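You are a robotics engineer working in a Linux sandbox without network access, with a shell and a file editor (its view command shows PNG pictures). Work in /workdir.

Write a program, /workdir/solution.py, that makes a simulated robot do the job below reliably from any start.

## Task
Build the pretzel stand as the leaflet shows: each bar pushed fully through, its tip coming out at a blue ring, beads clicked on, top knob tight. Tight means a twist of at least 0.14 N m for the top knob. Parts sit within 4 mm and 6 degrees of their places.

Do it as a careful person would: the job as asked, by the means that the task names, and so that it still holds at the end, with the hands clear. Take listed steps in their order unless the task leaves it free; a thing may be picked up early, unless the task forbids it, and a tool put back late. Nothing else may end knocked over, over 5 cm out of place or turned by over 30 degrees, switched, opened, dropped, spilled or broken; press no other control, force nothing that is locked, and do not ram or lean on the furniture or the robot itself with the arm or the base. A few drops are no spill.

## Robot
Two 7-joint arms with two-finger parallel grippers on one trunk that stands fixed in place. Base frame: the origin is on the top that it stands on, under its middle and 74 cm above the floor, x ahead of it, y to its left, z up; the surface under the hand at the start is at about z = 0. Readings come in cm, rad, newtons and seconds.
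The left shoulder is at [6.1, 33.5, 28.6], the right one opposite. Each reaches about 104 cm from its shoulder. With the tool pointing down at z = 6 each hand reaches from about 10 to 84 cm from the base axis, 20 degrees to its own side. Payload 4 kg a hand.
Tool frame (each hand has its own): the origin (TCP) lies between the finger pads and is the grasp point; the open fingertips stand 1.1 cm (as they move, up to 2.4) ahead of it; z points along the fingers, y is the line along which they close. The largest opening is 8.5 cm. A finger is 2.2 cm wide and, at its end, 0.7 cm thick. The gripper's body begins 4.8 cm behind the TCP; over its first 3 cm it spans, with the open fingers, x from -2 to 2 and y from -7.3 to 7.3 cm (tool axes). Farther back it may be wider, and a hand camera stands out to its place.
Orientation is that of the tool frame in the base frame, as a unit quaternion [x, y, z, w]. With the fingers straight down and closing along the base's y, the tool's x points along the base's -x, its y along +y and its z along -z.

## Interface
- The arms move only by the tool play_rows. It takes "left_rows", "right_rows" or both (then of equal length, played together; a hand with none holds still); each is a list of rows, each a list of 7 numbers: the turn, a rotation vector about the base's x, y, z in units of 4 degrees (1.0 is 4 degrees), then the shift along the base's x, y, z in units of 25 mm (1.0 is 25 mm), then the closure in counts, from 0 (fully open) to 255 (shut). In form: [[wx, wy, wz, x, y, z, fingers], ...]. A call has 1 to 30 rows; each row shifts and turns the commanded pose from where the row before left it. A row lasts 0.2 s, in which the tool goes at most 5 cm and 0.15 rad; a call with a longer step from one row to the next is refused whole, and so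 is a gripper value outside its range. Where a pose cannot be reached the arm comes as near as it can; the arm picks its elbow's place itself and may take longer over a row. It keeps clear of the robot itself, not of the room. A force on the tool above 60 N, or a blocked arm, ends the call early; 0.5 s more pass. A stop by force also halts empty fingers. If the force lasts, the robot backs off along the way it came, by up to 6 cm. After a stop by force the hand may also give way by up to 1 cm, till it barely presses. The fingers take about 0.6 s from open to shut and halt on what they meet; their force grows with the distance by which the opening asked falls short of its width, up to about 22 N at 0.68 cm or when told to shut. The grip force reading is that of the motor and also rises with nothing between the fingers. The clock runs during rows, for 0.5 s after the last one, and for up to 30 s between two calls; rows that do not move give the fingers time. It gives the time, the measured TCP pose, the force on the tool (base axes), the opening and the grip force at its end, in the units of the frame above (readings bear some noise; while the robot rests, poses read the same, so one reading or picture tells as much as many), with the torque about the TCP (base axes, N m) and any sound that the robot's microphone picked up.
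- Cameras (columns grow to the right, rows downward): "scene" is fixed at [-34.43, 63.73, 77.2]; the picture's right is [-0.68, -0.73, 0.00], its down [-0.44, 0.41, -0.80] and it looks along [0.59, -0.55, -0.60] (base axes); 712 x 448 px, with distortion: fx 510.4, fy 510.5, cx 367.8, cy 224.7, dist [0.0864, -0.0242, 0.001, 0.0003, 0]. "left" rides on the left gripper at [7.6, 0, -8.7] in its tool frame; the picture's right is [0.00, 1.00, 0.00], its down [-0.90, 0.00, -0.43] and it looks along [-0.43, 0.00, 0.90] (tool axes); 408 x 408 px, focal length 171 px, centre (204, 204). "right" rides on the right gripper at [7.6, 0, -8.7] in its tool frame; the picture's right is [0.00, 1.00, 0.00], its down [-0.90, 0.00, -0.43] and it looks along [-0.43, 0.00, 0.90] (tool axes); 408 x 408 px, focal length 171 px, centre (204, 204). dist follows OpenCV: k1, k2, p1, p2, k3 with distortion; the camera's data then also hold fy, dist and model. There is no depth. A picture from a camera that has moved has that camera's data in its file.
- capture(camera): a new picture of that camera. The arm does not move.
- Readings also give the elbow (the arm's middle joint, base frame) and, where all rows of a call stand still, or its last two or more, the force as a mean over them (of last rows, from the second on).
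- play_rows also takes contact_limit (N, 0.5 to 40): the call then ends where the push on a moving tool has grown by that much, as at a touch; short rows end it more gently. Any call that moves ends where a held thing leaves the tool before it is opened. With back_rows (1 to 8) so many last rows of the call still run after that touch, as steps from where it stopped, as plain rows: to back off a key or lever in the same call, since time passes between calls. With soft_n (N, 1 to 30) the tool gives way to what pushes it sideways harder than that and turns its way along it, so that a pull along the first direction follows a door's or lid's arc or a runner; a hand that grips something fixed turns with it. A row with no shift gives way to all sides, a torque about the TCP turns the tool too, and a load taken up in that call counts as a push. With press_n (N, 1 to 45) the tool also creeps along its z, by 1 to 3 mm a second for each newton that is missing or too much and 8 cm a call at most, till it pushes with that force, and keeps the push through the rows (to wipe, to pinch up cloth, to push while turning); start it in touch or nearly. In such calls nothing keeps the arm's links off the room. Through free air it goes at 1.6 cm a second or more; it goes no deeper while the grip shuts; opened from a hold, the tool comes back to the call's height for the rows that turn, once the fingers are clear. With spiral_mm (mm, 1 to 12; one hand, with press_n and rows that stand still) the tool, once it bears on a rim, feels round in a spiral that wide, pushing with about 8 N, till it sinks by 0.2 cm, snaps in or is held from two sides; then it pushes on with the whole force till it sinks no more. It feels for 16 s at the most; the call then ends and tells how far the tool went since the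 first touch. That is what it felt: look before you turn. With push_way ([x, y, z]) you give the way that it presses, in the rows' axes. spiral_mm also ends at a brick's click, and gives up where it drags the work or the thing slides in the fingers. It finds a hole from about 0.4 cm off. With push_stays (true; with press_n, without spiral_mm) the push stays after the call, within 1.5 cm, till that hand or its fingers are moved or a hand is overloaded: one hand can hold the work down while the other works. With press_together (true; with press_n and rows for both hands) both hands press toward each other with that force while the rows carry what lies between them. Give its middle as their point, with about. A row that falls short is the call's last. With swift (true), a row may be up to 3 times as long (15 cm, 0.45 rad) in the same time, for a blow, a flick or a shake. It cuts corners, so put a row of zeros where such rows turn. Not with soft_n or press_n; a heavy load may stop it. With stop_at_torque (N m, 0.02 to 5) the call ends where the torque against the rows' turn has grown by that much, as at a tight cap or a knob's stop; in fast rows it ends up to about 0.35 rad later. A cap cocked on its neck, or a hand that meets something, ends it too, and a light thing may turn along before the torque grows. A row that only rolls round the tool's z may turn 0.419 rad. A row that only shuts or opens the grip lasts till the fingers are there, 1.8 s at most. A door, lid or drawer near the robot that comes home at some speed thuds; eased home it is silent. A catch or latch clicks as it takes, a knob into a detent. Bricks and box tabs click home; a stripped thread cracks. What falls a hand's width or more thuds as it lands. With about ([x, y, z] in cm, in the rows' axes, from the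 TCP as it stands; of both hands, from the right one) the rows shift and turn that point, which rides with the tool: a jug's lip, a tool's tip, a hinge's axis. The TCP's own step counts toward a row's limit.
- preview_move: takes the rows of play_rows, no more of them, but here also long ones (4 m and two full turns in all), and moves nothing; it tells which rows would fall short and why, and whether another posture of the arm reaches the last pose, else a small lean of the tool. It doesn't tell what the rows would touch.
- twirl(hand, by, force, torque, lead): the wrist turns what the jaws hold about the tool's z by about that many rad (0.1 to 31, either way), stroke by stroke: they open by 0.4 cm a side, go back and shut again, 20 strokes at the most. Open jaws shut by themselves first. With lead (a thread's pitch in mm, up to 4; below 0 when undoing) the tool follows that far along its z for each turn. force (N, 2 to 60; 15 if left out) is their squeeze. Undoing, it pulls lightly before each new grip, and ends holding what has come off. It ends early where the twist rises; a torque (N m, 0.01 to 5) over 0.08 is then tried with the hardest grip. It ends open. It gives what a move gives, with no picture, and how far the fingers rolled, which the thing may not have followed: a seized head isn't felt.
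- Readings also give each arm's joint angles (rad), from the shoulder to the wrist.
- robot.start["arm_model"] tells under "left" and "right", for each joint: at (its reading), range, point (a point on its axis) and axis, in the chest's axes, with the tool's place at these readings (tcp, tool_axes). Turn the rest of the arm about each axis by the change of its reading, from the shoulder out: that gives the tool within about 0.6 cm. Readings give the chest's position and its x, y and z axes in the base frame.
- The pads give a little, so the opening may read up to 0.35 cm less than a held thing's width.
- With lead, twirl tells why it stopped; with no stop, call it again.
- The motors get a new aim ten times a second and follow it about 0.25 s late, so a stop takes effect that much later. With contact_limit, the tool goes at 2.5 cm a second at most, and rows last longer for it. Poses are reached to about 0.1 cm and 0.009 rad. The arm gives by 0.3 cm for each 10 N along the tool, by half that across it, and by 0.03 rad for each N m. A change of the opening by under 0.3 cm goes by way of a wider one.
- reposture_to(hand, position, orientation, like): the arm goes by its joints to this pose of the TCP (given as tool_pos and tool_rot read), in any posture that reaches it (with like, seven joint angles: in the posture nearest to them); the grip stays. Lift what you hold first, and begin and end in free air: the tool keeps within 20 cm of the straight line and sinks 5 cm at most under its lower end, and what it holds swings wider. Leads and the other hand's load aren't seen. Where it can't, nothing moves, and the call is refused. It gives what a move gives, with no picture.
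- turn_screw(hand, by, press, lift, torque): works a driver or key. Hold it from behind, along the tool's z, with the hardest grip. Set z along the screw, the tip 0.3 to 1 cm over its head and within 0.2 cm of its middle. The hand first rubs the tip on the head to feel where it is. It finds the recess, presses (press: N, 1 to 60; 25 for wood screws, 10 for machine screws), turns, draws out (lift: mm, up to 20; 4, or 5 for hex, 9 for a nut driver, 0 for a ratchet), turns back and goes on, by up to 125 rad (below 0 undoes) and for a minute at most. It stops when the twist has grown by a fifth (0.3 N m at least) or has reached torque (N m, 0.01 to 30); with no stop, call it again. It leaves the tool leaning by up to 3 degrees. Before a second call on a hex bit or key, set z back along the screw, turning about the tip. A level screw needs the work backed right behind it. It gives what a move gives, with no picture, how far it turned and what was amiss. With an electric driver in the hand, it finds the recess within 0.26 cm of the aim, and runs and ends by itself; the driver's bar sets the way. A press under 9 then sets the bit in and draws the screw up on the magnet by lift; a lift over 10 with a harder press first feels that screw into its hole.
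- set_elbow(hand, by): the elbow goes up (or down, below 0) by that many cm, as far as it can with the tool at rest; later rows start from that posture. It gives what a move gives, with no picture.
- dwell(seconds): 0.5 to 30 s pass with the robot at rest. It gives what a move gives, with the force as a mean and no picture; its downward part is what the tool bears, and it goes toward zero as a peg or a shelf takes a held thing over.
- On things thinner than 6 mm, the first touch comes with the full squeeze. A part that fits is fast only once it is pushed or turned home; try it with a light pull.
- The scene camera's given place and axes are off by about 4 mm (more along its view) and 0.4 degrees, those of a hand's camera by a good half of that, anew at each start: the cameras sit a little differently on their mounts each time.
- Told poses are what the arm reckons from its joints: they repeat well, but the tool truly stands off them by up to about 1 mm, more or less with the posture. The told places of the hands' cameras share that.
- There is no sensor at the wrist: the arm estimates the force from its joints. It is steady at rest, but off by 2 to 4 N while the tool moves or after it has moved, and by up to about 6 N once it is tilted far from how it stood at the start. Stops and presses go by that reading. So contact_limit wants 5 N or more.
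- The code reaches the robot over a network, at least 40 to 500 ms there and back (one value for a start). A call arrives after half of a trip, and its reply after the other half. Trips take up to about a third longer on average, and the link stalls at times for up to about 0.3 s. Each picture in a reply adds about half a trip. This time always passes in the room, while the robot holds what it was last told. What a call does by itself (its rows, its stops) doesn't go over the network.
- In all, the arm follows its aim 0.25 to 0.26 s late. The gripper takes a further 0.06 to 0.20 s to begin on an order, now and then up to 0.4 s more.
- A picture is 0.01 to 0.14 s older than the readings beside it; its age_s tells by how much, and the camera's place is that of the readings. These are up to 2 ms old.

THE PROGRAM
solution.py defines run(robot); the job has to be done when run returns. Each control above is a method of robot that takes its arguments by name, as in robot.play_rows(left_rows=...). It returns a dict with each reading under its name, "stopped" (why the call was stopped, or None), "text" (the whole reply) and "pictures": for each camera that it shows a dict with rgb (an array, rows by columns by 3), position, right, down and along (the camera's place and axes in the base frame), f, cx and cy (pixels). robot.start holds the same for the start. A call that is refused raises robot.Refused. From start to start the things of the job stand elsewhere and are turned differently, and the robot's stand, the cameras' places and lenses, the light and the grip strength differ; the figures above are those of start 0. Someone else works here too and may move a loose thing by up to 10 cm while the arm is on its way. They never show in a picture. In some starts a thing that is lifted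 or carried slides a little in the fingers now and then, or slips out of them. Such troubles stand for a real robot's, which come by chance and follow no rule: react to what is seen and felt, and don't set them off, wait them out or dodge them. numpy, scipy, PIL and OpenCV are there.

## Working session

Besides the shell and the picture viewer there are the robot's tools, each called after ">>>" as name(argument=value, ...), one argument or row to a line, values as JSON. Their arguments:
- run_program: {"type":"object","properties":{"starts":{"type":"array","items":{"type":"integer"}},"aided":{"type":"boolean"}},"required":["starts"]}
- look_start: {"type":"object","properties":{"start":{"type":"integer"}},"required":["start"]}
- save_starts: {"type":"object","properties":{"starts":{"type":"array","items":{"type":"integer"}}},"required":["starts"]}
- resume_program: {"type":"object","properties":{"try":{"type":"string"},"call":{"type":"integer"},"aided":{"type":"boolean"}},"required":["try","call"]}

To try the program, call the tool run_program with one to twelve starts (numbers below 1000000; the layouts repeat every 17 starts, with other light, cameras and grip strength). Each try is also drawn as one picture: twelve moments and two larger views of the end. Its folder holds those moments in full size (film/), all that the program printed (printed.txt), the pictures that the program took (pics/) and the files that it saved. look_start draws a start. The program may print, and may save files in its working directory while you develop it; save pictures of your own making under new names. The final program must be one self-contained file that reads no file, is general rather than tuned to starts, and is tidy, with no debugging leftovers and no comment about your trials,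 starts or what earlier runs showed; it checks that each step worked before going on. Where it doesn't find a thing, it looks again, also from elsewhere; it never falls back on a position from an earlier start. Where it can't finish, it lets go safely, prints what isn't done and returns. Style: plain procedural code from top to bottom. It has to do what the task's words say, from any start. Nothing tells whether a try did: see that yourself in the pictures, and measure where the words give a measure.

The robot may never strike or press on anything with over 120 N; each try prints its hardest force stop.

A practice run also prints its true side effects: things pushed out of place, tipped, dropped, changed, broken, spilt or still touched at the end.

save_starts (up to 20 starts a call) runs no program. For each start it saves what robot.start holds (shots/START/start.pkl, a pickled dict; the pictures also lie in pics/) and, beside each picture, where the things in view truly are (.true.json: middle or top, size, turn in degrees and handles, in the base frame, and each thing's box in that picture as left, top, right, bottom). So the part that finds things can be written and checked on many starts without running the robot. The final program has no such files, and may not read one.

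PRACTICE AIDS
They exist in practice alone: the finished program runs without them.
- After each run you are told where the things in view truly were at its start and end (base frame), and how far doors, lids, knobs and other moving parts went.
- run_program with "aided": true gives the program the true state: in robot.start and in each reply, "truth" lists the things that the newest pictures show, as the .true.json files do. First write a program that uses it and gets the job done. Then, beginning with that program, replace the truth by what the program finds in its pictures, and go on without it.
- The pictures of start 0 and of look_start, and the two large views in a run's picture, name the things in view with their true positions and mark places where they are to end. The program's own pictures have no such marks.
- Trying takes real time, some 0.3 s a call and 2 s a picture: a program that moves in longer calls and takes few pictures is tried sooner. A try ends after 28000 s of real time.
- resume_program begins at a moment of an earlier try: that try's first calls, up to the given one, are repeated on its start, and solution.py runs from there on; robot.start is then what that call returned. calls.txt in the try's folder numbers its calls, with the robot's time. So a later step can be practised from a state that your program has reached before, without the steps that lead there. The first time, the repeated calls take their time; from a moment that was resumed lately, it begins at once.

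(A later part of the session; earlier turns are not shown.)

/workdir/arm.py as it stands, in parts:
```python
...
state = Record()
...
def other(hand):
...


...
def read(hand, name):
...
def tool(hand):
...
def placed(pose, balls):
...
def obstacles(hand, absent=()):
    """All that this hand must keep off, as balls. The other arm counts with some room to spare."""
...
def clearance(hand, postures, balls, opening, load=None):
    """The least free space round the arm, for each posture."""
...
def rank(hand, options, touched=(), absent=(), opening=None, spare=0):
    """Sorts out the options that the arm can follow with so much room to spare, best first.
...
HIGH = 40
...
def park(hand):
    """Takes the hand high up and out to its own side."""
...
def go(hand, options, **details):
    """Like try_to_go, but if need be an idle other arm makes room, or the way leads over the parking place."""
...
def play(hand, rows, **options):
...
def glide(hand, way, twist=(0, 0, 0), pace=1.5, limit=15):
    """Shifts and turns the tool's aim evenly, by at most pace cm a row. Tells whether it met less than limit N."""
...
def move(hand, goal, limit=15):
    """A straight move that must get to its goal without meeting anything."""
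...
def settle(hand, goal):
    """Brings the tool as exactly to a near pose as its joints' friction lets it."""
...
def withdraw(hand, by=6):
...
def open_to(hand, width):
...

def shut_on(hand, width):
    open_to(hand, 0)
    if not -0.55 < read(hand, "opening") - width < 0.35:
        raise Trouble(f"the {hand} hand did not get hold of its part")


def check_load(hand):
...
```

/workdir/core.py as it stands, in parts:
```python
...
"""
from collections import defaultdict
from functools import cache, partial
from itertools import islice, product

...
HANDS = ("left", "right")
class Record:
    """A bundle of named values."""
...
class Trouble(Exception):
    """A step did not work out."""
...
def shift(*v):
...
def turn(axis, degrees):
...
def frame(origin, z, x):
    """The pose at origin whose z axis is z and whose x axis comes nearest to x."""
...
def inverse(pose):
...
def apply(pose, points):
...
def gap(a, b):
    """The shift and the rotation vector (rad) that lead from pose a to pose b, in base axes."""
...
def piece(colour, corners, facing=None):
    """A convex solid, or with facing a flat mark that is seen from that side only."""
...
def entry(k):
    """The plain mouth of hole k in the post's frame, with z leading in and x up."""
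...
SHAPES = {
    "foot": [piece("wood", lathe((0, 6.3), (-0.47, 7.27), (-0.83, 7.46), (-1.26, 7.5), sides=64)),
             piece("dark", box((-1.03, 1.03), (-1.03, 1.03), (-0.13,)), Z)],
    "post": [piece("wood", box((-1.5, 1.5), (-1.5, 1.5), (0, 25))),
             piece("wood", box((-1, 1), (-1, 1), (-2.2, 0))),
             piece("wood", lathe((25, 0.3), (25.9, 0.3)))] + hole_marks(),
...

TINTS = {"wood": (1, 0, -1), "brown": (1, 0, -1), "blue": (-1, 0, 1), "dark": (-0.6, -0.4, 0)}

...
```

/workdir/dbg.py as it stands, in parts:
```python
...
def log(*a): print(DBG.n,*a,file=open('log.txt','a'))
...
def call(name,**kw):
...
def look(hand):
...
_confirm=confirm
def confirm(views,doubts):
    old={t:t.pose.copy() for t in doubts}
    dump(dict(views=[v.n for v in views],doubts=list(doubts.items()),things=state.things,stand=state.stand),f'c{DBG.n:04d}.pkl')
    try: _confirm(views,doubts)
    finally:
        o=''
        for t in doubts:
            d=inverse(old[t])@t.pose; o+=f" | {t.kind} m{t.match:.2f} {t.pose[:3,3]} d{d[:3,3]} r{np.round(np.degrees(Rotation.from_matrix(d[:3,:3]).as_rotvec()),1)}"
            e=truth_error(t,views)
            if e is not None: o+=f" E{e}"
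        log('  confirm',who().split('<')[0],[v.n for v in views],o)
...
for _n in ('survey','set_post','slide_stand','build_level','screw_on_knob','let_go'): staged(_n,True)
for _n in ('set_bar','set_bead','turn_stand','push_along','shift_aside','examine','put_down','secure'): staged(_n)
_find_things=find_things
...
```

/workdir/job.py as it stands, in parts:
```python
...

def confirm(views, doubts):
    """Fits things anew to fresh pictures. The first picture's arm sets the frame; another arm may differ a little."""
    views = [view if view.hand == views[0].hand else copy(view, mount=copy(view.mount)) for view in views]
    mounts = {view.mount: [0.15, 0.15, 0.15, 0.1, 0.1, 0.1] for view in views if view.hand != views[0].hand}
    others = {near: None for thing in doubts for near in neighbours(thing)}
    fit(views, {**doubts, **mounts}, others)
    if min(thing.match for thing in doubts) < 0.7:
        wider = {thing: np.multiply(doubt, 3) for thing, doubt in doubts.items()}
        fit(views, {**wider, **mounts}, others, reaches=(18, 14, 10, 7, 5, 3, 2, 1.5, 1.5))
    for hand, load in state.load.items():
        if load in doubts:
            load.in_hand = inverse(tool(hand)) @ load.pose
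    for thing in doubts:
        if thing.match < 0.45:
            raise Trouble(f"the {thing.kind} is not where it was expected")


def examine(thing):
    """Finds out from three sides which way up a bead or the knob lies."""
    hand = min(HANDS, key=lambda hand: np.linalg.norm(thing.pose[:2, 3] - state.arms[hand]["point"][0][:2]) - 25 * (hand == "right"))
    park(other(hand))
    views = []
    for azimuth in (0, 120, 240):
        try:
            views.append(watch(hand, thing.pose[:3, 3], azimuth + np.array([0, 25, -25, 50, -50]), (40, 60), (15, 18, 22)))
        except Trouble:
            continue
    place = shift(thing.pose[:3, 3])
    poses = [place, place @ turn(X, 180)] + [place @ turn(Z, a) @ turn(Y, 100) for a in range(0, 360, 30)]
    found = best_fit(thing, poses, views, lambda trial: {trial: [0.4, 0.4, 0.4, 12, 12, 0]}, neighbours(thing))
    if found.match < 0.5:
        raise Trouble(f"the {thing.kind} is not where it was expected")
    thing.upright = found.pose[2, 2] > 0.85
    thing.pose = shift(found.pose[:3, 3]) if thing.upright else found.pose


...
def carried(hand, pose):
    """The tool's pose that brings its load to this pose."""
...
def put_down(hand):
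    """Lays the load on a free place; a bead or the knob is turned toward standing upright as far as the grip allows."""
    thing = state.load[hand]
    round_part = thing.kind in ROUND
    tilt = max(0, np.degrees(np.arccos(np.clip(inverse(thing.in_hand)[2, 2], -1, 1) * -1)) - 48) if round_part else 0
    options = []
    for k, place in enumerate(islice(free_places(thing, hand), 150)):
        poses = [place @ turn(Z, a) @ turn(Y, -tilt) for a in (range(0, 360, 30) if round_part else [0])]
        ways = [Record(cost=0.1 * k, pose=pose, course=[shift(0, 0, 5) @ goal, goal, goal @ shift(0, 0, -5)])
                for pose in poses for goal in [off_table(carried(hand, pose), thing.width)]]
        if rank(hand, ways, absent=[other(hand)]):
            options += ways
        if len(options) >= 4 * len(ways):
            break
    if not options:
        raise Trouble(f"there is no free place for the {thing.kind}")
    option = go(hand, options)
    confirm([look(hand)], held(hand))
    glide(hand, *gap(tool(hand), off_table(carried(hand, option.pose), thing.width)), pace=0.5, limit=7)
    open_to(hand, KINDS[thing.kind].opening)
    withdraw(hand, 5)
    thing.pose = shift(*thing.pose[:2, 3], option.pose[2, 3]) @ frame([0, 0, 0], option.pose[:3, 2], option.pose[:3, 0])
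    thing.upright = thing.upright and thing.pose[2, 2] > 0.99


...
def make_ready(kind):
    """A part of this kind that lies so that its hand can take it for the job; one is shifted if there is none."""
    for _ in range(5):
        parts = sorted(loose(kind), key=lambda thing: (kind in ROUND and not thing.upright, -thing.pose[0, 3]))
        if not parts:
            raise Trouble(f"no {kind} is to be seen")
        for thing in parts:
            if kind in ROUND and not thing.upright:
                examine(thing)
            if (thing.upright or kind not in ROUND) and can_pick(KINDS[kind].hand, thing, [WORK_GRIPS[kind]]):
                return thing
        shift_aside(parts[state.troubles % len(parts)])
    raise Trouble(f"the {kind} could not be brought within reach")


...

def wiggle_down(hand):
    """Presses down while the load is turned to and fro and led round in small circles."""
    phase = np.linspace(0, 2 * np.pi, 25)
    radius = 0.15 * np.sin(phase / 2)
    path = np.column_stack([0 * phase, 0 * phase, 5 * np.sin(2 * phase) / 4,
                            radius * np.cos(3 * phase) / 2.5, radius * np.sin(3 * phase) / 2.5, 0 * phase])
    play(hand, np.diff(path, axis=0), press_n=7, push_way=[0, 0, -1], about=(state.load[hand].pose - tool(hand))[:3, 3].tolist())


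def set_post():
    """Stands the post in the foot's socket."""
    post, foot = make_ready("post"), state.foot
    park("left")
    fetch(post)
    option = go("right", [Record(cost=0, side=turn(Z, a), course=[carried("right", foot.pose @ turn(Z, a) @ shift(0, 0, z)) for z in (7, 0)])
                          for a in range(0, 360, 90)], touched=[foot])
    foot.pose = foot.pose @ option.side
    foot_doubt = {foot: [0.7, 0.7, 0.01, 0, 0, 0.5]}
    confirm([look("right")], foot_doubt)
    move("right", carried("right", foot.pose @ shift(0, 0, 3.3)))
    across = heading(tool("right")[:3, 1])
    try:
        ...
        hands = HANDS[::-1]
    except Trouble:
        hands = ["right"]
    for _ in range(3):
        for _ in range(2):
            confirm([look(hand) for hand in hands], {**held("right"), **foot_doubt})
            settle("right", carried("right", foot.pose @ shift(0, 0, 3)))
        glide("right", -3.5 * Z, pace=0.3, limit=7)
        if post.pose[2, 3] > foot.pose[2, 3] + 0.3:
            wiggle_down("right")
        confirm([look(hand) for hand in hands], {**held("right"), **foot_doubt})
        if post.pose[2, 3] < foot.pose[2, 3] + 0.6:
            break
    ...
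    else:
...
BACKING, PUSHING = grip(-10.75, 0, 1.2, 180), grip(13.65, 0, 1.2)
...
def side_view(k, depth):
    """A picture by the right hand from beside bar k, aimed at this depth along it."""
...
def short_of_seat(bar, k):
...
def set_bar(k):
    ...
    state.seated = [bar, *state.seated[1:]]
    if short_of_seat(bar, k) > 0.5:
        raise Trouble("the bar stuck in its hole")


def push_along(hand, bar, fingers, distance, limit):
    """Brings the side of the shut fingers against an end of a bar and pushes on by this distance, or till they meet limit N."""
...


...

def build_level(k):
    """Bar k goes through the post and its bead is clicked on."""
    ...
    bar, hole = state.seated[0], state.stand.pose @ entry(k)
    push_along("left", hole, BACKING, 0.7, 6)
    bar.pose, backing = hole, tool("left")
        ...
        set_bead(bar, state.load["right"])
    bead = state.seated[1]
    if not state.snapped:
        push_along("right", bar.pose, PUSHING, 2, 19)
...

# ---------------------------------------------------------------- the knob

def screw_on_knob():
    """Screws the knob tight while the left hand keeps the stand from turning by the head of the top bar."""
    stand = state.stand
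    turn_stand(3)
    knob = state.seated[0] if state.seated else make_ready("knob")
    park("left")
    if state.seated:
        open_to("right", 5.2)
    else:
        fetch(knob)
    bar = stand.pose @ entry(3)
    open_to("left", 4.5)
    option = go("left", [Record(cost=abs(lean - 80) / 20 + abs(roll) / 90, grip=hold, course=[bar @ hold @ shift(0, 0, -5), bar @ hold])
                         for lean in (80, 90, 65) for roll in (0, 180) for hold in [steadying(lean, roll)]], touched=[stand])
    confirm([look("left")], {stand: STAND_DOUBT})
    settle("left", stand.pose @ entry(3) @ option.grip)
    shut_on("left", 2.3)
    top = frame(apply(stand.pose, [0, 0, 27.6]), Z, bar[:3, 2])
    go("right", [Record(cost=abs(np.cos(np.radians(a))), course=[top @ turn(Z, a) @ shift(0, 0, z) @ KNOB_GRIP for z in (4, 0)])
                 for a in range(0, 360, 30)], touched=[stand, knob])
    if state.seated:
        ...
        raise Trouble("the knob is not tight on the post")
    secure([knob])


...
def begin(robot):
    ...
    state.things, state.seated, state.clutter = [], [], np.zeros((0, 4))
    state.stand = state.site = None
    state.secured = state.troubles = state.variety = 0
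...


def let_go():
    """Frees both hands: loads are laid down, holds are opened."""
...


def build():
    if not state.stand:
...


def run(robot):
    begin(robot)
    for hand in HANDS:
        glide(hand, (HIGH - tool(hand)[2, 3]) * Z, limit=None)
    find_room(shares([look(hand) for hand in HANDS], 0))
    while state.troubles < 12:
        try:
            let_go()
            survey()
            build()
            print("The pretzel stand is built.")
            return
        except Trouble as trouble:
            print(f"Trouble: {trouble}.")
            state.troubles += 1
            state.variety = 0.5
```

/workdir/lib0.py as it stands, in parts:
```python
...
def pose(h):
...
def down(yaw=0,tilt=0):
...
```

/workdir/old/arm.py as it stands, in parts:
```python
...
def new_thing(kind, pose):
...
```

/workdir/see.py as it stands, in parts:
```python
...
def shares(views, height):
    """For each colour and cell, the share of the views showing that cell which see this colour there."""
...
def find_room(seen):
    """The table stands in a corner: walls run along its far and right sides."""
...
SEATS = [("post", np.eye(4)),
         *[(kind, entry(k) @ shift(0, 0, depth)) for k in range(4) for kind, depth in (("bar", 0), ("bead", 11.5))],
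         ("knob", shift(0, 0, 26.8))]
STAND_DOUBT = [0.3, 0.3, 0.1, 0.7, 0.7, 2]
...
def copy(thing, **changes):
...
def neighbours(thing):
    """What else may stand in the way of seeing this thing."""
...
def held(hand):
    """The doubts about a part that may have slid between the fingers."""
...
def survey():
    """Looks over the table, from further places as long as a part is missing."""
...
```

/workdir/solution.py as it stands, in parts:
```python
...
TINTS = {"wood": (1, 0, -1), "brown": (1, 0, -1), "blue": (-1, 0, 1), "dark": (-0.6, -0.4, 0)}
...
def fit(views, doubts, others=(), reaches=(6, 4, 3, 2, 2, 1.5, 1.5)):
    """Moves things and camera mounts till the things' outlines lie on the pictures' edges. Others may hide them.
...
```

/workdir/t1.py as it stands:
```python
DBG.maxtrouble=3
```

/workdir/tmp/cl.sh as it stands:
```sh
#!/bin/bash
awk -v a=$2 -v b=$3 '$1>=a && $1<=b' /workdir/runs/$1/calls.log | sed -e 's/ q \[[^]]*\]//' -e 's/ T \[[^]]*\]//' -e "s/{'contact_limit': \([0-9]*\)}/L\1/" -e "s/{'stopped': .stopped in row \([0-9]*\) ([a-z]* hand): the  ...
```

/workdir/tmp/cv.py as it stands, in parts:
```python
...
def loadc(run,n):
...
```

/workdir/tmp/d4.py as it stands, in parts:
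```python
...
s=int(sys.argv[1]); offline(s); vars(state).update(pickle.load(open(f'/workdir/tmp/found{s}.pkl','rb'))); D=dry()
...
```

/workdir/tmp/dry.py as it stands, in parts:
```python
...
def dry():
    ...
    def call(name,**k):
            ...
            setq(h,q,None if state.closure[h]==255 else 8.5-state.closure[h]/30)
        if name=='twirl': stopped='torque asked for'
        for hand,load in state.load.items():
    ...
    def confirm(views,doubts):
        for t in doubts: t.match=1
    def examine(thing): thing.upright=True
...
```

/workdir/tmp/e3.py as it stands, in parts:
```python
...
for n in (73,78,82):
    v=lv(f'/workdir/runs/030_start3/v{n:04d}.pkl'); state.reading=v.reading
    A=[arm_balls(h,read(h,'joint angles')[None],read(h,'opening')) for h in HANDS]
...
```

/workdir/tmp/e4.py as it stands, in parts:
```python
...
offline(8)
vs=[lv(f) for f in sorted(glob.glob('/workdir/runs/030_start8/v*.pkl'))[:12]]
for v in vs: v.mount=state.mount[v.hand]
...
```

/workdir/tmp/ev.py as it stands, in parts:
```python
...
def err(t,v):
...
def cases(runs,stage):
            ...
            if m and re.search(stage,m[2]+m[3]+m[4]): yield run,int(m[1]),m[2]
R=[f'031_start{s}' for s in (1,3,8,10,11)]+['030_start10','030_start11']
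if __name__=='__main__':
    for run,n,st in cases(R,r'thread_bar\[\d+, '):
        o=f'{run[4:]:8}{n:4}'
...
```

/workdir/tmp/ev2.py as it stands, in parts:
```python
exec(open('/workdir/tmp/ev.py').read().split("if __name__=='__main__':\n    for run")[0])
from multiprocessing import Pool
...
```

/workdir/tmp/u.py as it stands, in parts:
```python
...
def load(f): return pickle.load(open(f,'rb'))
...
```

```bash
cd /workdir && export OMP_NUM_THREADS=1 OPENBLAS_NUM_THREADS=1; cat > tmp/ev3.py <<'E'
exec(open('/workdir/tmp/ev.py').read().split("if __name__=='__main__':\n    for run")[0])
R+=['030_start1','030_start3','030_start8']
TS=eval(sys.argv[1])
for run,n,st in cases(R,r'knob m'):
    o=f'{run[4:]:8}{n:4} {st[:6]:6}'
    for t in TS:
        TINTS['brown']=t
        vs,d=loadc(run,n); k=[x for x in d if x.kind=='knob'][0]
        e0=err(k,vs[-1])
        if t is TS[0]: o+=f' z{k.pose[2,3]:4.1f} {e0[0]:+.2f} {e0[1]:+.2f} {e0[2]:+.2f}'
        fit(vs,d,{near: None for thing in d for near in neighbours(thing)})
        e=err(k,vs[-1]); o+=f' | {k.match:.2f} {e[0]:+.2f} {e[1]:+.2f} {e[2]:+.2f}'
    print(o.replace('0.','.'))
E
python3 tmp/ev3.py "[(1,0,-1),(0.7,-0.3,-1),(0.5,-0.5,-0.8),(0,-0.5,-0.5)]"
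```

```text
start8   703 pick   z 1.8 +.23 -.05 -.00 | 1.00 -.05 -.02 -.00 | .99 -.02 -.01 -.00 | .99 -.01 -.00 -.00 | .99 -.01 -.00 -.00
start8   709 pick   z 7.9 +.01 +.08 -.03 | .92 -.05 +.08 -.04 | .99 -.05 +.05 -.07 | .95 -.05 +.05 -.07 | .93 -.05 +.05 -.07
start8   725 screw_ z34.7 -.15 -.06 -.03 | .92 +.07 -.08 +.15 | .88 -.01 -.06 +.05 | .85 -.01 -.06 +.05 | .82 -.01 -.05 +.05
start8   730 screw_ z31.2 -.11 -.07 -.09 | .88 -.09 -.07 -.07 | .83 -.05 -.08 +.01 | .82 -.05 -.08 +.01 | .82 -.05 -.08 +.03
start8   740 screw_ z29.8 +.18 -.10 +.02 | .72 +.01 -.07 +.09 | .83 -.04 -.14 -.00 | .82 -.05 -.15 -.03 | .83 -.05 -.15 -.03
start11  582 pick   z 1.8 -.04 -.14 -.00 | 1.00 -.07 -.06 -.00 | 1.00 -.06 -.05 -.00 | 1.00 -.06 -.05 -.00 | 1.00 -.06 -.05 -.00
start11  587 pick   z 7.8 -.02 -.11 -.04 | .92 -.05 -.09 +.11 | 1.00 -.04 -.09 +.14 | 1.00 -.04 -.09 +.14 | 1.00 -.04 -.09 +.14
start11  589 put_do z 6.8 -.02 -.07 +.34 | .92 -.02 -.06 +.37 | 1.00 -.01 -.07 +.39 | 1.00 -.01 -.07 +.40 | 1.00 -.01 -.07 +.40
start11  598 pick   z 1.8 +.04 -.06 +.00 | .99 -.03 -.06 -.00 | 1.00 -.01 -.04 -.00 | 1.00 -.00 -.04 -.00 | 1.00 -.00 -.04 -.00
start11  605 pick   z 7.8 -.10 -.05 +.01 | .99 -.07 -.01 +.04 | .99 -.08 -.04 +.06 | .99 -.09 -.04 +.06 | .99 -.09 -.04 +.06
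start11  624 screw_ z34.5 -.08 -.03 -.01 | .78 -.03 -.02 +.03 | .91 -.02 -.03 +.04 | .90 -.02 -.03 +.03 | .90 -.01 -.04 +.03
start11  629 screw_ z31.2 -.07 -.05 -.07 | .64 -.04 -.05 -.05 | .99 -.03 -.06 -.05 | .99 -.03 -.05 -.05 | .98 -.03 -.06 -.05
start11  635 put_do z 7.0 +.34 -.27 +.43 | .97 +.07 -.10 +.20 | 1.00 +.09 -.11 +.21 | 1.00 +.09 -.11 +.22 | 1.00 +.09 -.11 +.22
start11  671 pick   z 1.8 -.11 -.10 +.00 | 1.00 -.15 -.08 +.00 | 1.00 -.13 -.08 +.00 | 1.00 -.13 -.08 +.00 | 1.00 -.13 -.08 +.00
start11  678 pick   z 7.8 -.04 -.10 -.01 | .96 +.01 -.09 +.01 | .96 -.02 -.07 +.03 | .97 -.02 -.07 +.03 | .97 -.02 -.07 +.03
start11  691 screw_ z34.6 +.04 -.08 -.03 | .20 +.06 -.11 -.13 | .61 +.01 -.12 -.04 | .60 +.03 -.09 -.02 | .59 +.03 -.09 -.02
```

```bash
cd /workdir && export OMP_NUM_THREADS=1 OPENBLAS_NUM_THREADS=1; sed -i 's/"brown": (1, 0, -1)/"brown": (0.7, -0.3, -1)/' core.py; cat > tmp/ev4.py <<'E'
exec(open('/workdir/tmp/ev.py').read().split("if __name__=='__main__':\n    for run")[0])
for run,n,st in cases(R,r'screw_on_knob\[\d+, '):
    o=f'{run[4:]:8}{n:4}'
    for mode in range(5):
        vs,d=loadc(run,n); k=[x for x in d if x.kind=='knob'][0]; s=state.stand
        vs=[v if v.hand==vs[0].hand else copy(v,mount=copy(v.mount)) for v in vs]
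        m={v.mount:[.15]*3+[.1]*3 for v in vs if v.hand!=vs[0].hand}
        full=SHAPES['post']+[piece(p.colour,apply(seat,p.corners)) for kind,seat in SEATS[1:9] for p in SHAPES[kind] if p.facing is None]
        oth=[state.things[0]]
        s.pose=frame([*apply(s.pose,[0,0,20])[:2],3],Z,s.pose[:3,0])
        if mode==0: s.shape=full
        if mode in(1,2,3,4): s.shape=SHAPES['post']; oth+=[copy(s,shape=full[len(SHAPES['post']):])]
        if mode>=2: d[s]=[.3,.3,.03,.2,.2,2]
        if mode==3: vs=[v for v in vs if v.hand=='right']; m={}
        if mode==4: s.shape=full; oth=oth[:1]
        fit(vs,{**d,**m},oth)
        top=apply(s.pose,[0,0,25]); T=next(x for v in vs for x in v.truth if 'post' in x['name'])
        e=top-[*T['centre'][:2],28]-err(k,vs[-1]); o+=f' | {s.match:.2f} {k.match:.2f} {e[0]:+.2f} {e[1]:+.2f} {e[2]:+.2f}'
    print(o.replace('0.','.'))
E
python3 tmp/ev4.py
```

```text
start8   725 | .75 .86 +.04 +.02 -.06 | .97 .86 +.10 +.02 -.05 | .94 .86 +.10 +.02 -.04 | .87 .95 +.25 -.00 +.07 | .74 .87 +.06 +.00 -.06
start8   730 | .75 .86 +.06 +.02 -.01 | .96 .83 +.10 +.02 +.02 | .95 .83 +.10 +.01 +.03 | .89 .92 +.14 +.00 +.08 | .73 .86 +.10 -.01 -.00
start8   740 | .75 .84 -.07 +.01 +.03 | .94 .84 +.05 +.16 -.00 | .94 .84 +.05 +.12 +.00 | .15 .97 +.26 +.08 -.13 | .74 .84 -.03 +.01 +.02
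start11  624 | .94 .93 +.06 -.02 -.04 | .99 .95 +.05 -.05 -.11 | .99 .93 +.05 -.05 -.08 | 1.00 .88 +.11 -.06 +.02 | .95 .94 +.06 -.02 -.04
start11  629 | .90 .98 +.04 +.11 +.04 | 1.00 .98 +.00 -.02 -.03 | 1.00 1.00 +.02 -.01 -.00 | 1.00 .97 +.07 -.02 +.06 | .92 .96 +.04 +.04 +.06
start11  691 | .93 .76 +.00 -.02 +.04 | .96 .75 -.01 +.03 -.04 | .95 .72 -.01 +.04 +.00 | 1.00 .65 -.27 +.04 +.32 | .93 .76 +.01 -.01 +.04
```

```bash
cd /workdir && for s in 1 3 8 10 11; do echo == $s; grep -E '^[0-9]+ glide<(set_bar|thread_bar)' runs/031_start$s/calls.log | sed -e 's/ q \[[^]]*\]//' -e "s/{'contact_limit': \([0-9]*\)}/L\1/" -e "s/{'stopped': .stopped in row \([0-9]*\).*/STOP r\1/" -e 's/glide<//' -e 's/, / /g' -e 's/<[a-z_<]* l [0-9.]*//' | cut -c1-120; done
```

```text
== 1
234 thread_bar [34.83 15.26 14.51] F [2.4 1.5 1.2] T [0.16 0.26 -0.32] op 1.49 L7 
235 set_bar [34.9 6.29 14.59] F [2.3 1.1 2.2] T [0.09 0.01 -0.17] op 1.49 L9 STOP r24
339 thread_bar [35.25 15.31 18.85] F [1.6 1.0 2.7] T [0.18 0.04 -0.22] op 1.49 L7 
340 set_bar [35.01 6.83 18.96] F [1.9 -2.4 1.6] T [0.27 -0.23 -0.28] op 1.49 L9 STOP r24
341 set_bar [35.03 6.61 18.95] F [2.4 -2.4 4.6] T [0.28 -0.18 -0.03] op 1.49 L9 STOP r2
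453 thread_bar [34.57 15.4 22.5] F [-0.5 2.3 1.4] T [0.15 -0.08 -0.28] op 1.49 L7 
454 set_bar [34.68 13.82 22.55] F [0.3 -1.3 1.3] T [0.32 -0.1 -0.17] op 1.49 L9 STOP r6
455 set_bar [34.67 13.64 22.54] F [1.7 -0.4 1.4] T [0.28 -0.12 -0.23] op 1.49 L9 STOP r3
456 set_bar [34.76 13.04 22.59] F [2.1 -2.8 0.7] T [0.35 -0.04 -0.13] op 1.49 L9 STOP r4
514 set_bar [34.83 15.05 22.49] F [0.8 -1.2 0.3] T [0.38 -0.19 0.01] op 1.64 L9 STOP r3
515 set_bar [34.82 14.8 22.49] F [1.1 -2.4 0.0] T [0.46 -0.21 0.11] op 1.64 L9 STOP r4
516 set_bar [34.86 14.46 22.5] F [1.4 -3.8 -2.3] T [0.41 -0.39 0.25] op 1.61 L9 STOP r4
== 3
169 thread_bar [37.76 12.88 14.68] F [2.8 1.2 0.3] T [-0.27 0.25 -0.26] op 1.47 L7 
170 set_bar [37.63 8.29 14.71] F [1.7 -1.9 1.6] T [0.05 -0.1 -0.07] op 1.47 L9 STOP r14
171 set_bar [37.72 7.92 14.71] F [1.8 -1.9 0.9] T [0.0 0.1 -0.16] op 1.47 L9 STOP r4
172 set_bar [37.67 7.21 14.74] F [1.7 -2.4 1.0] T [0.22 -0.08 0.09] op 1.47 L9 STOP r5
227 set_bar [37.41 3.07 14.77] F [4.6 4.1 2.6] T [-0.08 0.0 -0.28] op 1.47 L9 
== 8
154 thread_bar [32.77 14.92 14.66] F [2.4 -0.2 0.6] T [0.02 -0.14 -0.01] op 1.48 L7 
155 set_bar [32.87 5.9 14.74] F [0.6 -1.0 1.9] T [0.02 -0.11 0.17] op 1.48 L9 STOP r24
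304 thread_bar [33.01 14.31 18.69] F [1.4 1.0 0.5] T [-0.23 0.1 0.25] op 1.48 L7 
305 set_bar [33.12 5.14 18.71] F [0.5 6.9 0.6] T [0.03 -0.24 0.15] op 1.48 L9 
468 thread_bar [33.03 14.12 23.2] F [-1.2 0.9 -0.7] T [-0.27 -0.16 0.38] op 1.48 L7 
469 set_bar [33.11 5.15 23.28] F [-1.2 1.0 0.1] T [-0.18 -0.22 0.27] op 1.48 L9 STOP r24
654 thread_bar [33.01 14.36 27.08] F [0.1 0.7 -1.0] T [-0.12 -0.3 0.25] op 1.48 L7 
655 set_bar [32.9 5.22 27.23] F [1.7 4.6 3.4] T [0.15 -0.2 0.25] op 1.48 L9 
== 10
173 thread_bar [30.5 34.08 14.77] F [5.5 0.7 0.9] T [0.01 0.43 -0.4] op 1.49 L7 
174 set_bar [30.82 24.99 14.8] F [1.1 4.7 1.0] T [0.04 0.31 -0.36] op 1.49 L9 
== 11
167 thread_bar [36.91 17.49 14.42] F [0.3 0.4 -0.2] T [-0.26 0.1 -0.14] op 1.48 L7 
168 set_bar [37.04 8.39 14.47] F [1.4 6.0 2.4] T [-0.03 0.15 -0.09] op 1.48 L9 
276 thread_bar [37.45 16.92 18.71] F [-0.2 1.1 0.2] T [-0.2 0.16 -0.09] op 1.48 L7 
277 set_bar [37.49 7.82 18.72] F [-1.9 8.3 1.1] T [-0.21 0.21 -0.17] op 1.48 L9 
382 thread_bar [37.65 16.37 22.46] F [0.6 -1.0 -0.4] T [-0.1 0.21 -0.13] op 1.48 L7 
383 set_bar [37.52 7.23 22.53] F [3.3 3.9 0.4] T [-0.19 0.23 -0.22] op 1.48 L9 
528 thread_bar [37.97 16.2 26.88] F [-0.5 0.4 -1.5] T [-0.02 0.18 -0.21] op 1.48 L7 
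529 set_bar [37.61 7.06 26.83] F [1.5 7.0 -2.3] T [-0.04 0.07 -0.12] op 1.48 L9 
```

```bash
cd /workdir && export OMP_NUM_THREADS=1 OPENBLAS_NUM_THREADS=1; cat > tmp/e7.py <<'E'
import pickle,re,sys,numpy as np
from scipy.spatial.transform import Rotation as Ro
for run in sys.argv[1:]:
  for l in open(f'/workdir/runs/{run}/log.txt'):
    m=re.match(r'(\d+) +confirm thread_bar \[(\d+)\]',l)
    if not m: continue
    v=pickle.load(open(f'/workdir/runs/{run}/v{int(m[2]):04d}.pkl','rb')); T=v['truth']; r=v['reading']
    post=next(x for x in T if 'post' in x['name']); tl=np.array(r['left_tool_pos'])
    bar=min((x for x in T if 'hanging' in x['name']),key=lambda x:np.linalg.norm(x['centre']-tl))
    L=Ro.from_quat(r['left_tool_rot']).as_matrix(); Rr=Ro.from_quat(r['right_tool_rot']).as_matrix()
    h=lambda v:(np.degrees(np.arctan2(v[1],v[0]))+45)%90-45
    f=lambda a:(a+45)%90-45
    d=np.array(bar['centre'])-post['centre']; a=np.radians(90+f(post['yaw'])); lat=d[0]*np.sin(a)-d[1]*np.cos(a)
    print(run[4:],m[1],'post yaw',f(post['yaw']),'tilt',post['tilt'],'bar yaw',f(bar['yaw']),'tilt',bar['tilt'],'Ly %.1f Ry %.1f'%(h(L[:,1]),h(Rr[:,1])),'lat %.2f z %.2f'%(lat,(bar['centre'][2]-13.5+2)%4-2),bar['foot_top_z'])
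E
python3 tmp/e7.py 031_start1 031_start3 031_start8 031_start10 031_start11
```

```text
start1 231 post yaw 0.0 tilt 0 bar yaw -4.0 tilt 89 Ly 1.1 Ry 0.5 lat -0.10 z -0.10 [12.0, 14.9]
start1 334 post yaw 0.0 tilt 0 bar yaw -4.0 tilt 90 Ly -0.9 Ry -1.0 lat 0.20 z -0.10 [16.0, 18.8]
start1 448 post yaw 0.0 tilt 0 bar yaw -7.0 tilt 88 Ly 1.9 Ry 0.6 lat -0.20 z -0.10 [19.8, 23.0]
start3 167 post yaw -1.0 tilt 0 bar yaw -7.0 tilt 89 Ly -1.7 Ry -1.7 lat -0.03 z -0.20 [11.8, 14.8]
start8 152 post yaw 0.0 tilt 0 bar yaw 0.0 tilt 90 Ly 0.3 Ry 0.1 lat -0.10 z 0.00 [11.8, 15.1]
start8 299 post yaw -1.0 tilt 0 bar yaw 0.0 tilt 90 Ly -0.4 Ry -0.1 lat -0.33 z 0.10 [16.0, 19.2]
start8 465 post yaw 0.0 tilt 0 bar yaw -1.0 tilt 90 Ly 0.0 Ry -0.5 lat -0.00 z -0.10 [20.1, 22.7]
start8 649 post yaw 0.0 tilt 0 bar yaw 0.0 tilt 90 Ly -0.7 Ry -0.0 lat -0.00 z -0.10 [23.7, 27.0]
start10 171 post yaw 0.0 tilt 0 bar yaw 1.0 tilt 90 Ly 1.1 Ry 0.8 lat -0.20 z 0.00 [12.1, 14.8]
start11 162 post yaw 0.0 tilt 0 bar yaw -1.0 tilt 90 Ly 0.4 Ry 0.6 lat -0.20 z -0.10 [12.0, 14.8]
start11 273 post yaw 0.0 tilt 0 bar yaw -1.0 tilt 90 Ly -0.2 Ry -0.9 lat 0.10 z 0.20 [16.3, 19.0]
start11 380 post yaw 0.0 tilt 0 bar yaw -2.0 tilt 90 Ly 0.2 Ry -0.9 lat 0.10 z -0.10 [20.0, 22.7]
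start11 526 post yaw -1.0 tilt 0 bar yaw -2.0 tilt 90 Ly -1.3 Ry -1.9 lat 0.07 z 0.30 [24.5, 27.1]
```

```bash
cd /workdir && cp job.py old/job5.py && cp arm.py old/arm5.py && python3 - <<'E'
import re
s=open('job.py').read()
def rep(a,b,cnt=1):
    global s
    assert s.count(a)>=1,a
    s=s.replace(a,b)
def between(a,b,new):
    global s
    i=s.index(a); j=s.index(b,i); s=s[:i]+new+s[j:]

between('def confirm(views, doubts):','def examine(thing):','''def confirm(views, doubts, others=None):
    """Fits things anew to fresh pictures. The first picture's arm sets the frame; another arm may differ a little."""
    views = [view if view.hand == views[0].hand else copy(view, mount=copy(view.mount)) for view in views]
    mounts = {view.mount: [0.15, 0.15, 0.15, 0.1, 0.1, 0.1] for view in views if view.hand != views[0].hand}
    others = others or {near: None for thing in doubts for near in neighbours(thing)}
    expected = {thing: thing.pose for thing in doubts}
    fit(views, {**doubts, **mounts}, others)
    if min(thing.match for thing in doubts) < 0.7:
        wider = {thing: np.multiply(doubt, 3) for thing, doubt in doubts.items()}
        fit(views, {**wider, **mounts}, others, reaches=(18, 14, 10, 7, 5, 3, 2, 1.5, 1.5))
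    worst = min(doubts, key=lambda thing: thing.match)
    if worst.match < 0.45:
        for thing, pose in expected.items():
            thing.pose = pose
        raise Trouble(f"the {worst.kind} is not where it was expected")
    for hand, load in state.load.items():
        if load in doubts:
            load.in_hand = inverse(tool(hand)) @ load.pose


''')
rep('''    option = go(hand, options)
    confirm([look(hand)], held(hand))
    glide(hand, *gap''','''    option = go(hand, options)
    with suppress(Trouble):
        confirm([look(hand)], held(hand))
    glide(hand, *gap''')
between('def wiggle_down(hand):','def set_post():','''def wiggle(hand, way, radius):
    """Presses the load along a way while it is turned to and fro and led round in small circles."""
    phase = np.linspace(0, 2 * np.pi, 25)[:, None]
    across, along = frame([0, 0, 0], way, X + Y + Z)[:3, :2].T
    circles = radius * np.sin(phase / 2) * (np.cos(3 * phase) * across + np.sin(3 * phase) * along)
    path = np.hstack([5 * np.sin(2 * phase) * way / 4, circles / 2.5])
    play(hand, np.diff(path, axis=0), press_n=7, push_way=way.tolist(), about=(state.load[hand].pose - tool(hand))[:3, 3].tolist())


''')
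rep('wiggle_down("right")','wiggle("right", -Z, 0.15)')
rep('''    for _ in range(3):
        if short_of_seat(bar, k) > 0.3:
            glide("left", (short_of_seat(bar, k) + 0.3) * way, pace=0.4, limit=9)
''','''    for _ in range(5):
        if short_of_seat(bar, k) > 0.3:
            glide("left", (short_of_seat(bar, k) + 0.3) * way, pace=0.4, limit=9)
        if short_of_seat(bar, k) > 0.4:
            wiggle("left", way, 0.35)
''')
rep('''    if short_of_seat(bar, k) > 0.5:
        raise Trouble("the bar stuck''','''    if short_of_seat(bar, k) > 0.7:
        raise Trouble("the bar stuck''')
between('def push_along(hand, bar','def build_level(k):','''def pushes(bar, fingers, distance):
    """Options for pushing an end of a bar by this distance with the side of the shut fingers."""
    way = -np.sign(fingers[2, 3]) * Z
    return [Record(cost=abs(a) / 30, course=[bar @ turn(Z, a) @ shift(way * step) @ fingers for step in (-2, distance)])
            for a in (0, 25, -25, 50, -50, 70, -70)]


def push(hand, options, limit):
    """Makes one of these pushes. Tells whether it met limit N."""
    open_to(hand, 0)
    option = go(hand, options, touched=[state.stand, *state.seated])
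    settle(hand, option.course[0] @ shift(-1.2, 0, 0))
    return not glide(hand, *gap(tool(hand), option.course[1]), pace=0.15, limit=limit)


def ease_off(hand, way):
    glide(hand, 0.9 * way, pace=0.1, limit=None)
    glide(hand, 1.6 * way, limit=None)


def set_bead(bar, bead):
    """Presses the bead in the right hand onto the tip of a bar whose head is backed by the left hand."""

    def before_tip(roll, *place):
        return carried("right", bar.pose @ shift(0, 0, 12.55) @ shift(place) @ turn(Z, roll))

    def depth_on_tip():
        return 12.55 - (inverse(bar.pose) @ bead.pose)[2, 3] - (tool("left")[:3, 3] - backed) @ way

    for offset in ([0, 0], [0, 0], [0.25, 0], [-0.25, 0], [0, 0.25], [0, -0.25]):
        option = go("right", [Record(cost=abs(roll) / 15, roll=roll, course=[before_tip(roll, *place) for place in places])
                              for roll, side in product(range(-45, 46, 15), (8, -8))
                              for places in [[(7, side, -3.5), (7, -side, -3.5), (0, 0, 2.5), (0, 0, -1.5)]]], touched=[bar])
        views = [look("right")]
        move("right", option.course[1], None)
        views.append(look("right"))
        confirm(views, {bar: [0.3, 0.3, 0.3, 1.5, 1.5, 0]})
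        confirm(views[1:], held("right"))
        way, backed = -bar.pose[:3, 2], tool("left")[:3, 3]
        move("right", before_tip(option.roll, 0, 0, 2.5), None)
        settle("right", before_tip(option.roll, *offset, 0.6))
        glide("right", 2.2 * way, pace=0.15, limit=6)
        if depth_on_tip() > 0.3 and not state.snapped:
            glide("right", 1.3 * way, pace=0.15, limit=14)
        if state.snapped or depth_on_tip() > 0.45:
            break
        glide("right", -3 * way, limit=None)
    else:
        raise Trouble("the bead did not go onto the bar")
    glide("right", -0.4 * way, pace=0.25, limit=None)
    open_to("right", 4)
    withdraw("right")
    bead.pose = bar.pose @ shift(0, 0, 11.5)
    state.seated.append(bead)


def stand_shape(seats):
    """The shape of the post with the parts of these seats on it."""
    return SHAPES["post"] + [piece(part.colour, apply(SEATS[n][1], part.corners))
                             for n in seats for part in SHAPES[SEATS[n][0]] if part.facing is None]


def secure():
    """From now on the seated parts count as one body with the stand."""
    for thing in state.seated:
        state.stand.balls = np.vstack([state.stand.balls, placed(SEATS[state.secured][1], thing.balls)])
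        state.things.remove(thing)
        state.secured += 1
    state.stand.shape = stand_shape(range(1, state.secured))
    state.seated, state.snapped = [], False


def out_of_seat(k):
    """How far bar k stands out on its head's side, and how far its bead stands off its tip."""
    views, seats = [side_view(k, depth) for depth in (-3, 6)], (2 * k + 1, 2 * k + 2)
    confirm(views, {state.stand: STAND_DOUBT})
    rest = copy(state.stand, shape=stand_shape(n for n in range(1, state.secured) if n not in seats))
    bar, bead = (new_thing(SEATS[n][0], state.stand.pose @ SEATS[n][1]) for n in seats)
    confirm(views, {bar: [0.2, 0.2, 0.5, 1.5, 1.5, 0], bead: [0.3, 0.3, 0.5, 0, 0, 0]}, [rest])
    head, tip = short_of_seat(bar, k), short_of_seat(bead, k) + 11.5
    return (head + tip) / 2, head - tip


def see_home(k):
    """Makes sure that bar k is fully through; if it has slid back a little, it is pushed home. Tells whether it was home."""
    for tries, allowed in enumerate((0.17, 0.25, 0.3, 0.3)):
        if out_of_seat(k)[0] < allowed:
            return tries == 0
        hole = state.stand.pose @ entry(k)
        options = pushes(hole, BACKING, 0.4 + 0.15 * tries)
        hands = HANDS if hole[1, 2] < 0.5 else HANDS[::-1]
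        hand = next((hand for hand in hands if rank(hand, options, [state.stand, *state.seated], [other(hand)], 0)), hands[0])
        park(other(hand))
        push(hand, options, 6)
        ease_off(hand, -hole[:3, 2])
        park(hand)
    raise Trouble("a bar is not fully through")


''')
rep('push_along("left", hole, BACKING, 0.7, 6)','push("left", pushes(hole, BACKING, 0.7), 6)')
between('    bead = state.seated[1]\n','# ---------------------------------------------------------------- the knob','''    pressed = state.snapped
    if not pressed:
        pressed = push("right", pushes(bar.pose, PUSHING, 2), 19)
        glide("right", 2.5 * hole[:3, 2], limit=None)
    glide("left", 0.5 * hole[:3, 2], pace=0.15, limit=None)
    ease_off("left", -hole[:3, 2])
    park("left")
    state.seated[1].pose = bar.pose @ shift(0, 0, 11.5)
    if not state.snapped and not (pressed and out_of_seat(k)[1] < 0.15):
        raise Trouble("the bead has not clicked home")
    see_home(k)
    secure()


''')
rep('    secure([knob])','    secure()')
between('def let_go():','zzzz' if 0 else 'def build():','''def get_bearings():
    """Raises both hands and finds the table's edges from there."""
    for hand in HANDS:
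        glide(hand, (HIGH - tool(hand)[2, 3]) * Z, limit=None)
    find_room(shares([look(hand) for hand in HANDS], 0))


def let_go():
    """Frees both hands: holds are opened, loads are laid down."""
    for hand in HANDS:
        if not state.load[hand]:
            if read(hand, "opening") > 0.5:
                open_to(hand, min(8.5, read(hand, "opening") + 2))
            if clearance(hand, read(hand, "joint angles")[None], obstacles(hand), read(hand, "opening")) < 1:
                withdraw(hand)
    for hand in HANDS:
        if state.load[hand]:
            put_down(hand)


''')
rep('''        screw_on_knob()
    for hand in HANDS:
        park(hand)
''','''        screw_on_knob()
    park("left")
    for _ in range(3):
        if all([see_home(k) for k in range(4)]):
            break
    park("right")


def give_up():
    """Frees and clears the hands as far as that can be done, and tells what is left undone."""
    for _ in range(3):
        with suppress(Trouble, state.robot.Refused):
            if state.room is not None:
                let_go()
                for hand in HANDS:
                    park(hand)
            break
    steps = ["the post", *[f"{kind} {k + 1}" for k in range(4) for kind in ("bar", "bead")], "the top knob", "the last check of the bars"]
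    print(f"Not done: {', '.join(steps[state.secured:])}.")
''')
between('def run(robot):','        except Trouble as trouble:\n            print','''def run(robot):
    begin(robot)
    while state.troubles < 20:
        try:
            if state.room is None:
                get_bearings()
            let_go()
            survey()
            build()
            print("The pretzel stand is built.")
            return
''')
rep('''        except Trouble as trouble:
            print(f"Trouble: {trouble}.")
            state.troubles += 1
            state.variety = 0.5
''','''        except (Trouble, robot.Refused) as trouble:
            print(f"Trouble: {trouble}.")
            state.troubles += 1
            state.variety = 0.5
    give_up()
''')
rep('state.stand = state.site = None','state.room = state.stand = state.site = None')
open('job.py','w').write(s)

s=open('arm.py').read()
rep('''def shut_on(hand, width):
    open_to(hand, 0)
''','''def shut_on(hand, width):
    """Shuts the fingers gently on a part of this width, then grips it hard."""
    closures = range(state.closure[hand] + 10, round((9.2 - width) * 30), 10)
    call("play_rows", **{f"{hand}_rows": [[0] * 6 + [closure] for closure in [*closures, 255]]})
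    state.closure[hand] = 255
''')
open('arm.py','w').write(s)
s=open('core.py').read()
rep('from collections import defaultdict\n','from collections import defaultdict\nfrom contextlib import suppress\n')
open('core.py','w').write(s)
s=open('dbg.py').read()
rep('def confirm(views,doubts):','def confirm(views,doubts,others=None):')
rep('try: _confirm(views,doubts)','try: _confirm(views,doubts,others)')
rep("things=state.things,stand=state.stand)","things=state.things,stand=state.stand,others=others)")
rep("'turn_stand','push_along',","'turn_stand','push','wiggle','see_home',")
rep("for _n in ('set_bar',","""_out_of_seat=out_of_seat
def out_of_seat(k):
    r=_out_of_seat(k); T=state.reading.get('truth') or []; post=[x for x in T if 'post' in x['name']]
    log('  OUT',k,np.round(r,2),[(round((x['centre'][2]-13.5)/4),round(float(np.hypot(*(np.array(x['centre'])-post[0]['centre'])[:2])-.55),2),x['tilt']) for x in T if post and 'hanging' in x['name'] and x['centre'][2]>12],post and (post[0]['centre'],post[0]['tilt'])); return r
for _n in ('set_bar',""")
open('dbg.py','w').write(s)
E
sed -i 's/def confirm(views,doubts):/def confirm(views,doubts,others=None):/; s/        for t in doubts: t.match=1/        for t in doubts: t.match=1\n        if others and os.environ.get("PUSH"):\n            D.c=getattr(D,"c",0)+1\n            for t in doubts: t.pose=t.pose@shift(0,0,-.3*(D.c%2))/' tmp/dry.py; grep -n "def confirm" -A6 tmp/dry.py
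export OMP_NUM_THREADS=1 OPENBLAS_NUM_THREADS=1; nproc; (PUSH=1 python3 tmp/dry.py 0 1 2 3 4 5 6 7 8 > tmp/d1.txt 2>&1 &) ; PUSH=1 timeout 560 python3 tmp/dry.py 9 10 11 12 13 14 15 16 > tmp/d2.txt 2>&1; cat tmp/d1.txt tmp/d2.txt | cut -c1-200
```

```text
25:    def confirm(views,doubts,others=None):
26-        for t in doubts: t.match=1
27-        if others and os.environ.get("PUSH"):
28-            D.c=getattr(D,"c",0)+1
29-            for t in doubts: t.pose=t.pose@shift(0,0,-.3*(D.c%2))
30-    def examine(thing): thing.upright=True
31-    def look(hand): D.n+=1; D.t+=0.5
1
0 TROUBLE the bead has not clicked home ['<module>:55', 'build:673', 'build_level:577'] site (array([37.2,  1.9]), 90) calls 132 t 233 cpu 5
   !! row short left [ 0.51  0.78 -0.39  0.41  0.3   1.97  2.47] ['<module>', 'glide', '<genexpr>']
1 TROUBLE the bead has not clicked home ['<module>:55', 'build:673', 'build_level:577'] site (array([35.1,  1.9]), 90) calls 141 t 261 cpu 6
2 TROUBLE the bead has not clicked home ['<module>:55', 'build:673', 'build_level:577'] site (array([37.2,  4. ]), 90) calls 141 t 257 cpu 6
3 TROUBLE the bead has not clicked home ['<module>:55', 'build:673', 'build_level:577'] site (array([37.2, -0.2]), 90) calls 143 t 260 cpu 5
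   !! row short left [ 0.62  0.83 -0.07  0.34  0.05  1.98  2.5 ] ['<module>', 'glide', '<genexpr>']
4 TROUBLE the bead has not clicked home ['<module>:55', 'build:673', 'build_level:577'] site (array([33. ,  1.9]), 90) calls 140 t 265 cpu 6
5 TROUBLE the bead has not clicked home ['<module>:55', 'build:673', 'build_level:577'] site (array([35.1,  1.9]), 90) calls 137 t 247 cpu 6
6 TROUBLE the bead has not clicked home ['<module>:55', 'build:673', 'build_level:577'] site (array([37.2,  6.1]), 90) calls 139 t 250 cpu 6
7 TROUBLE the bead has not clicked home ['<module>:55', 'build:673', 'build_level:577'] site (array([35.1, -2.3]), 90) calls 140 t 258 cpu 5
8 TROUBLE the bead has not clicked home ['<module>:55', 'build:673', 'build_level:577'] site (array([33. ,  1.9]), 90) calls 143 t 259 cpu 6
9 TROUBLE the bead has not clicked home ['<module>:55', 'build:673', 'build_level:577'] site (array([35.1,  1.9]), 90) calls 136 t 240 cpu 6
  - shift_aside ['post'] 4 6
10 TROUBLE the bead has not clicked home ['<module>:55', 'build:673', 'build_level:577'] site (array([30.9, 20.8]), 90) calls 158 t 289 cpu 10
  - shift_aside ['post'] 5 16
11 TROUBLE the bead has not clicked home ['<module>:55', 'build:673', 'build_level:577'] site (array([37.2,  4. ]), 90) calls 148 t 252 cpu 7
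12 TROUBLE the bead has not clicked home ['<module>:55', 'build:673', 'build_level:577'] site (array([37.2,  4. ]), 90) calls 138 t 244 cpu 6
   !! row short left [ 0.57  0.84 -0.26  0.28  0.21  2.03  2.49] ['<module>', 'glide', '<genexpr>']
13 TROUBLE the bead has not clicked home ['<module>:55', 'build:673', 'build_level:577'] site (array([33. ,  1.9]), 90) calls 133 t 238 cpu 6
14 TROUBLE the bead has not clicked home ['<module>:55', 'build:673', 'build_level:577'] site (array([37.2,  4. ]), 90) calls 141 t 263 cpu 6
15 TROUBLE the bead has not clicked home ['<module>:55', 'build:673', 'build_level:577'] site (array([37.2,  1.9]), 90) calls 142 t 259 cpu 6
16 TROUBLE the bead has not clicked home ['<module>:55', 'build:673', 'build_level:577'] site (array([35.1,  1.9]), 90) calls 140 t 263 cpu 6
```

```bash
cd /workdir && sed -i "s/        if name=='twirl': stopped='torque asked for'/        if name=='twirl': stopped='torque asked for'\n        if k.get('contact_limit')==6 and 'right_rows' in k and state.load['right']: state.snapped=True/" tmp/dry.py; export OMP_NUM_THREADS=1 OPENBLAS_NUM_THREADS=1; PUSH=1 timeout 570 python3 tmp/dry.py 0 1 2 3 4 5 6 7 8 9 10 11 12 13 14 15 16 2>&1 | grep -v "row short.*<module>" | cut -c1-200
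```

```text
0 OK site (array([37.2,  1.9]), 90) calls 804 t 1531 cpu 42
  - shift_aside ['knob'] 844 62
1 OK site (array([35.1,  1.9]), 90) calls 865 t 1639 cpu 51
2 OK site (array([37.2,  4. ]), 90) calls 863 t 1664 cpu 58
3 OK site (array([37.2, -0.2]), 90) calls 829 t 1584 cpu 38
4 OK site (array([33. ,  1.9]), 90) calls 830 t 1568 cpu 50
5 OK site (array([35.1,  1.9]), 90) calls 845 t 1620 cpu 46
  - shift_aside ['knob'] 866 305
6 OK site (array([37.2,  6.1]), 90) calls 869 t 1659 cpu 47
7 OK site (array([35.1, -2.3]), 90) calls 875 t 1690 cpu 47
   !! row short left [-1.02  0.82 -0.45  2.49 -0.82  0.52  2.48] ['fetch', 'pick', 'glide', '<genexpr>']
  - shift_aside ['bar'] 475 392
  - shift_aside ['bar'] 679 398
8 OK site (array([33. ,  1.9]), 90) calls 864 t 1615 cpu 64
  - shift_aside ['bar'] 464 454
  - shift_aside ['knob'] 860 464
9 OK site (array([35.1,  1.9]), 90) calls 897 t 1709 cpu 43
```

```bash
cd /workdir && echo "DBG.maxtrouble=5" > t1.py && ./mk.sh core.py arm.py see.py job.py dbg.py t1.py
```

```text
built
```

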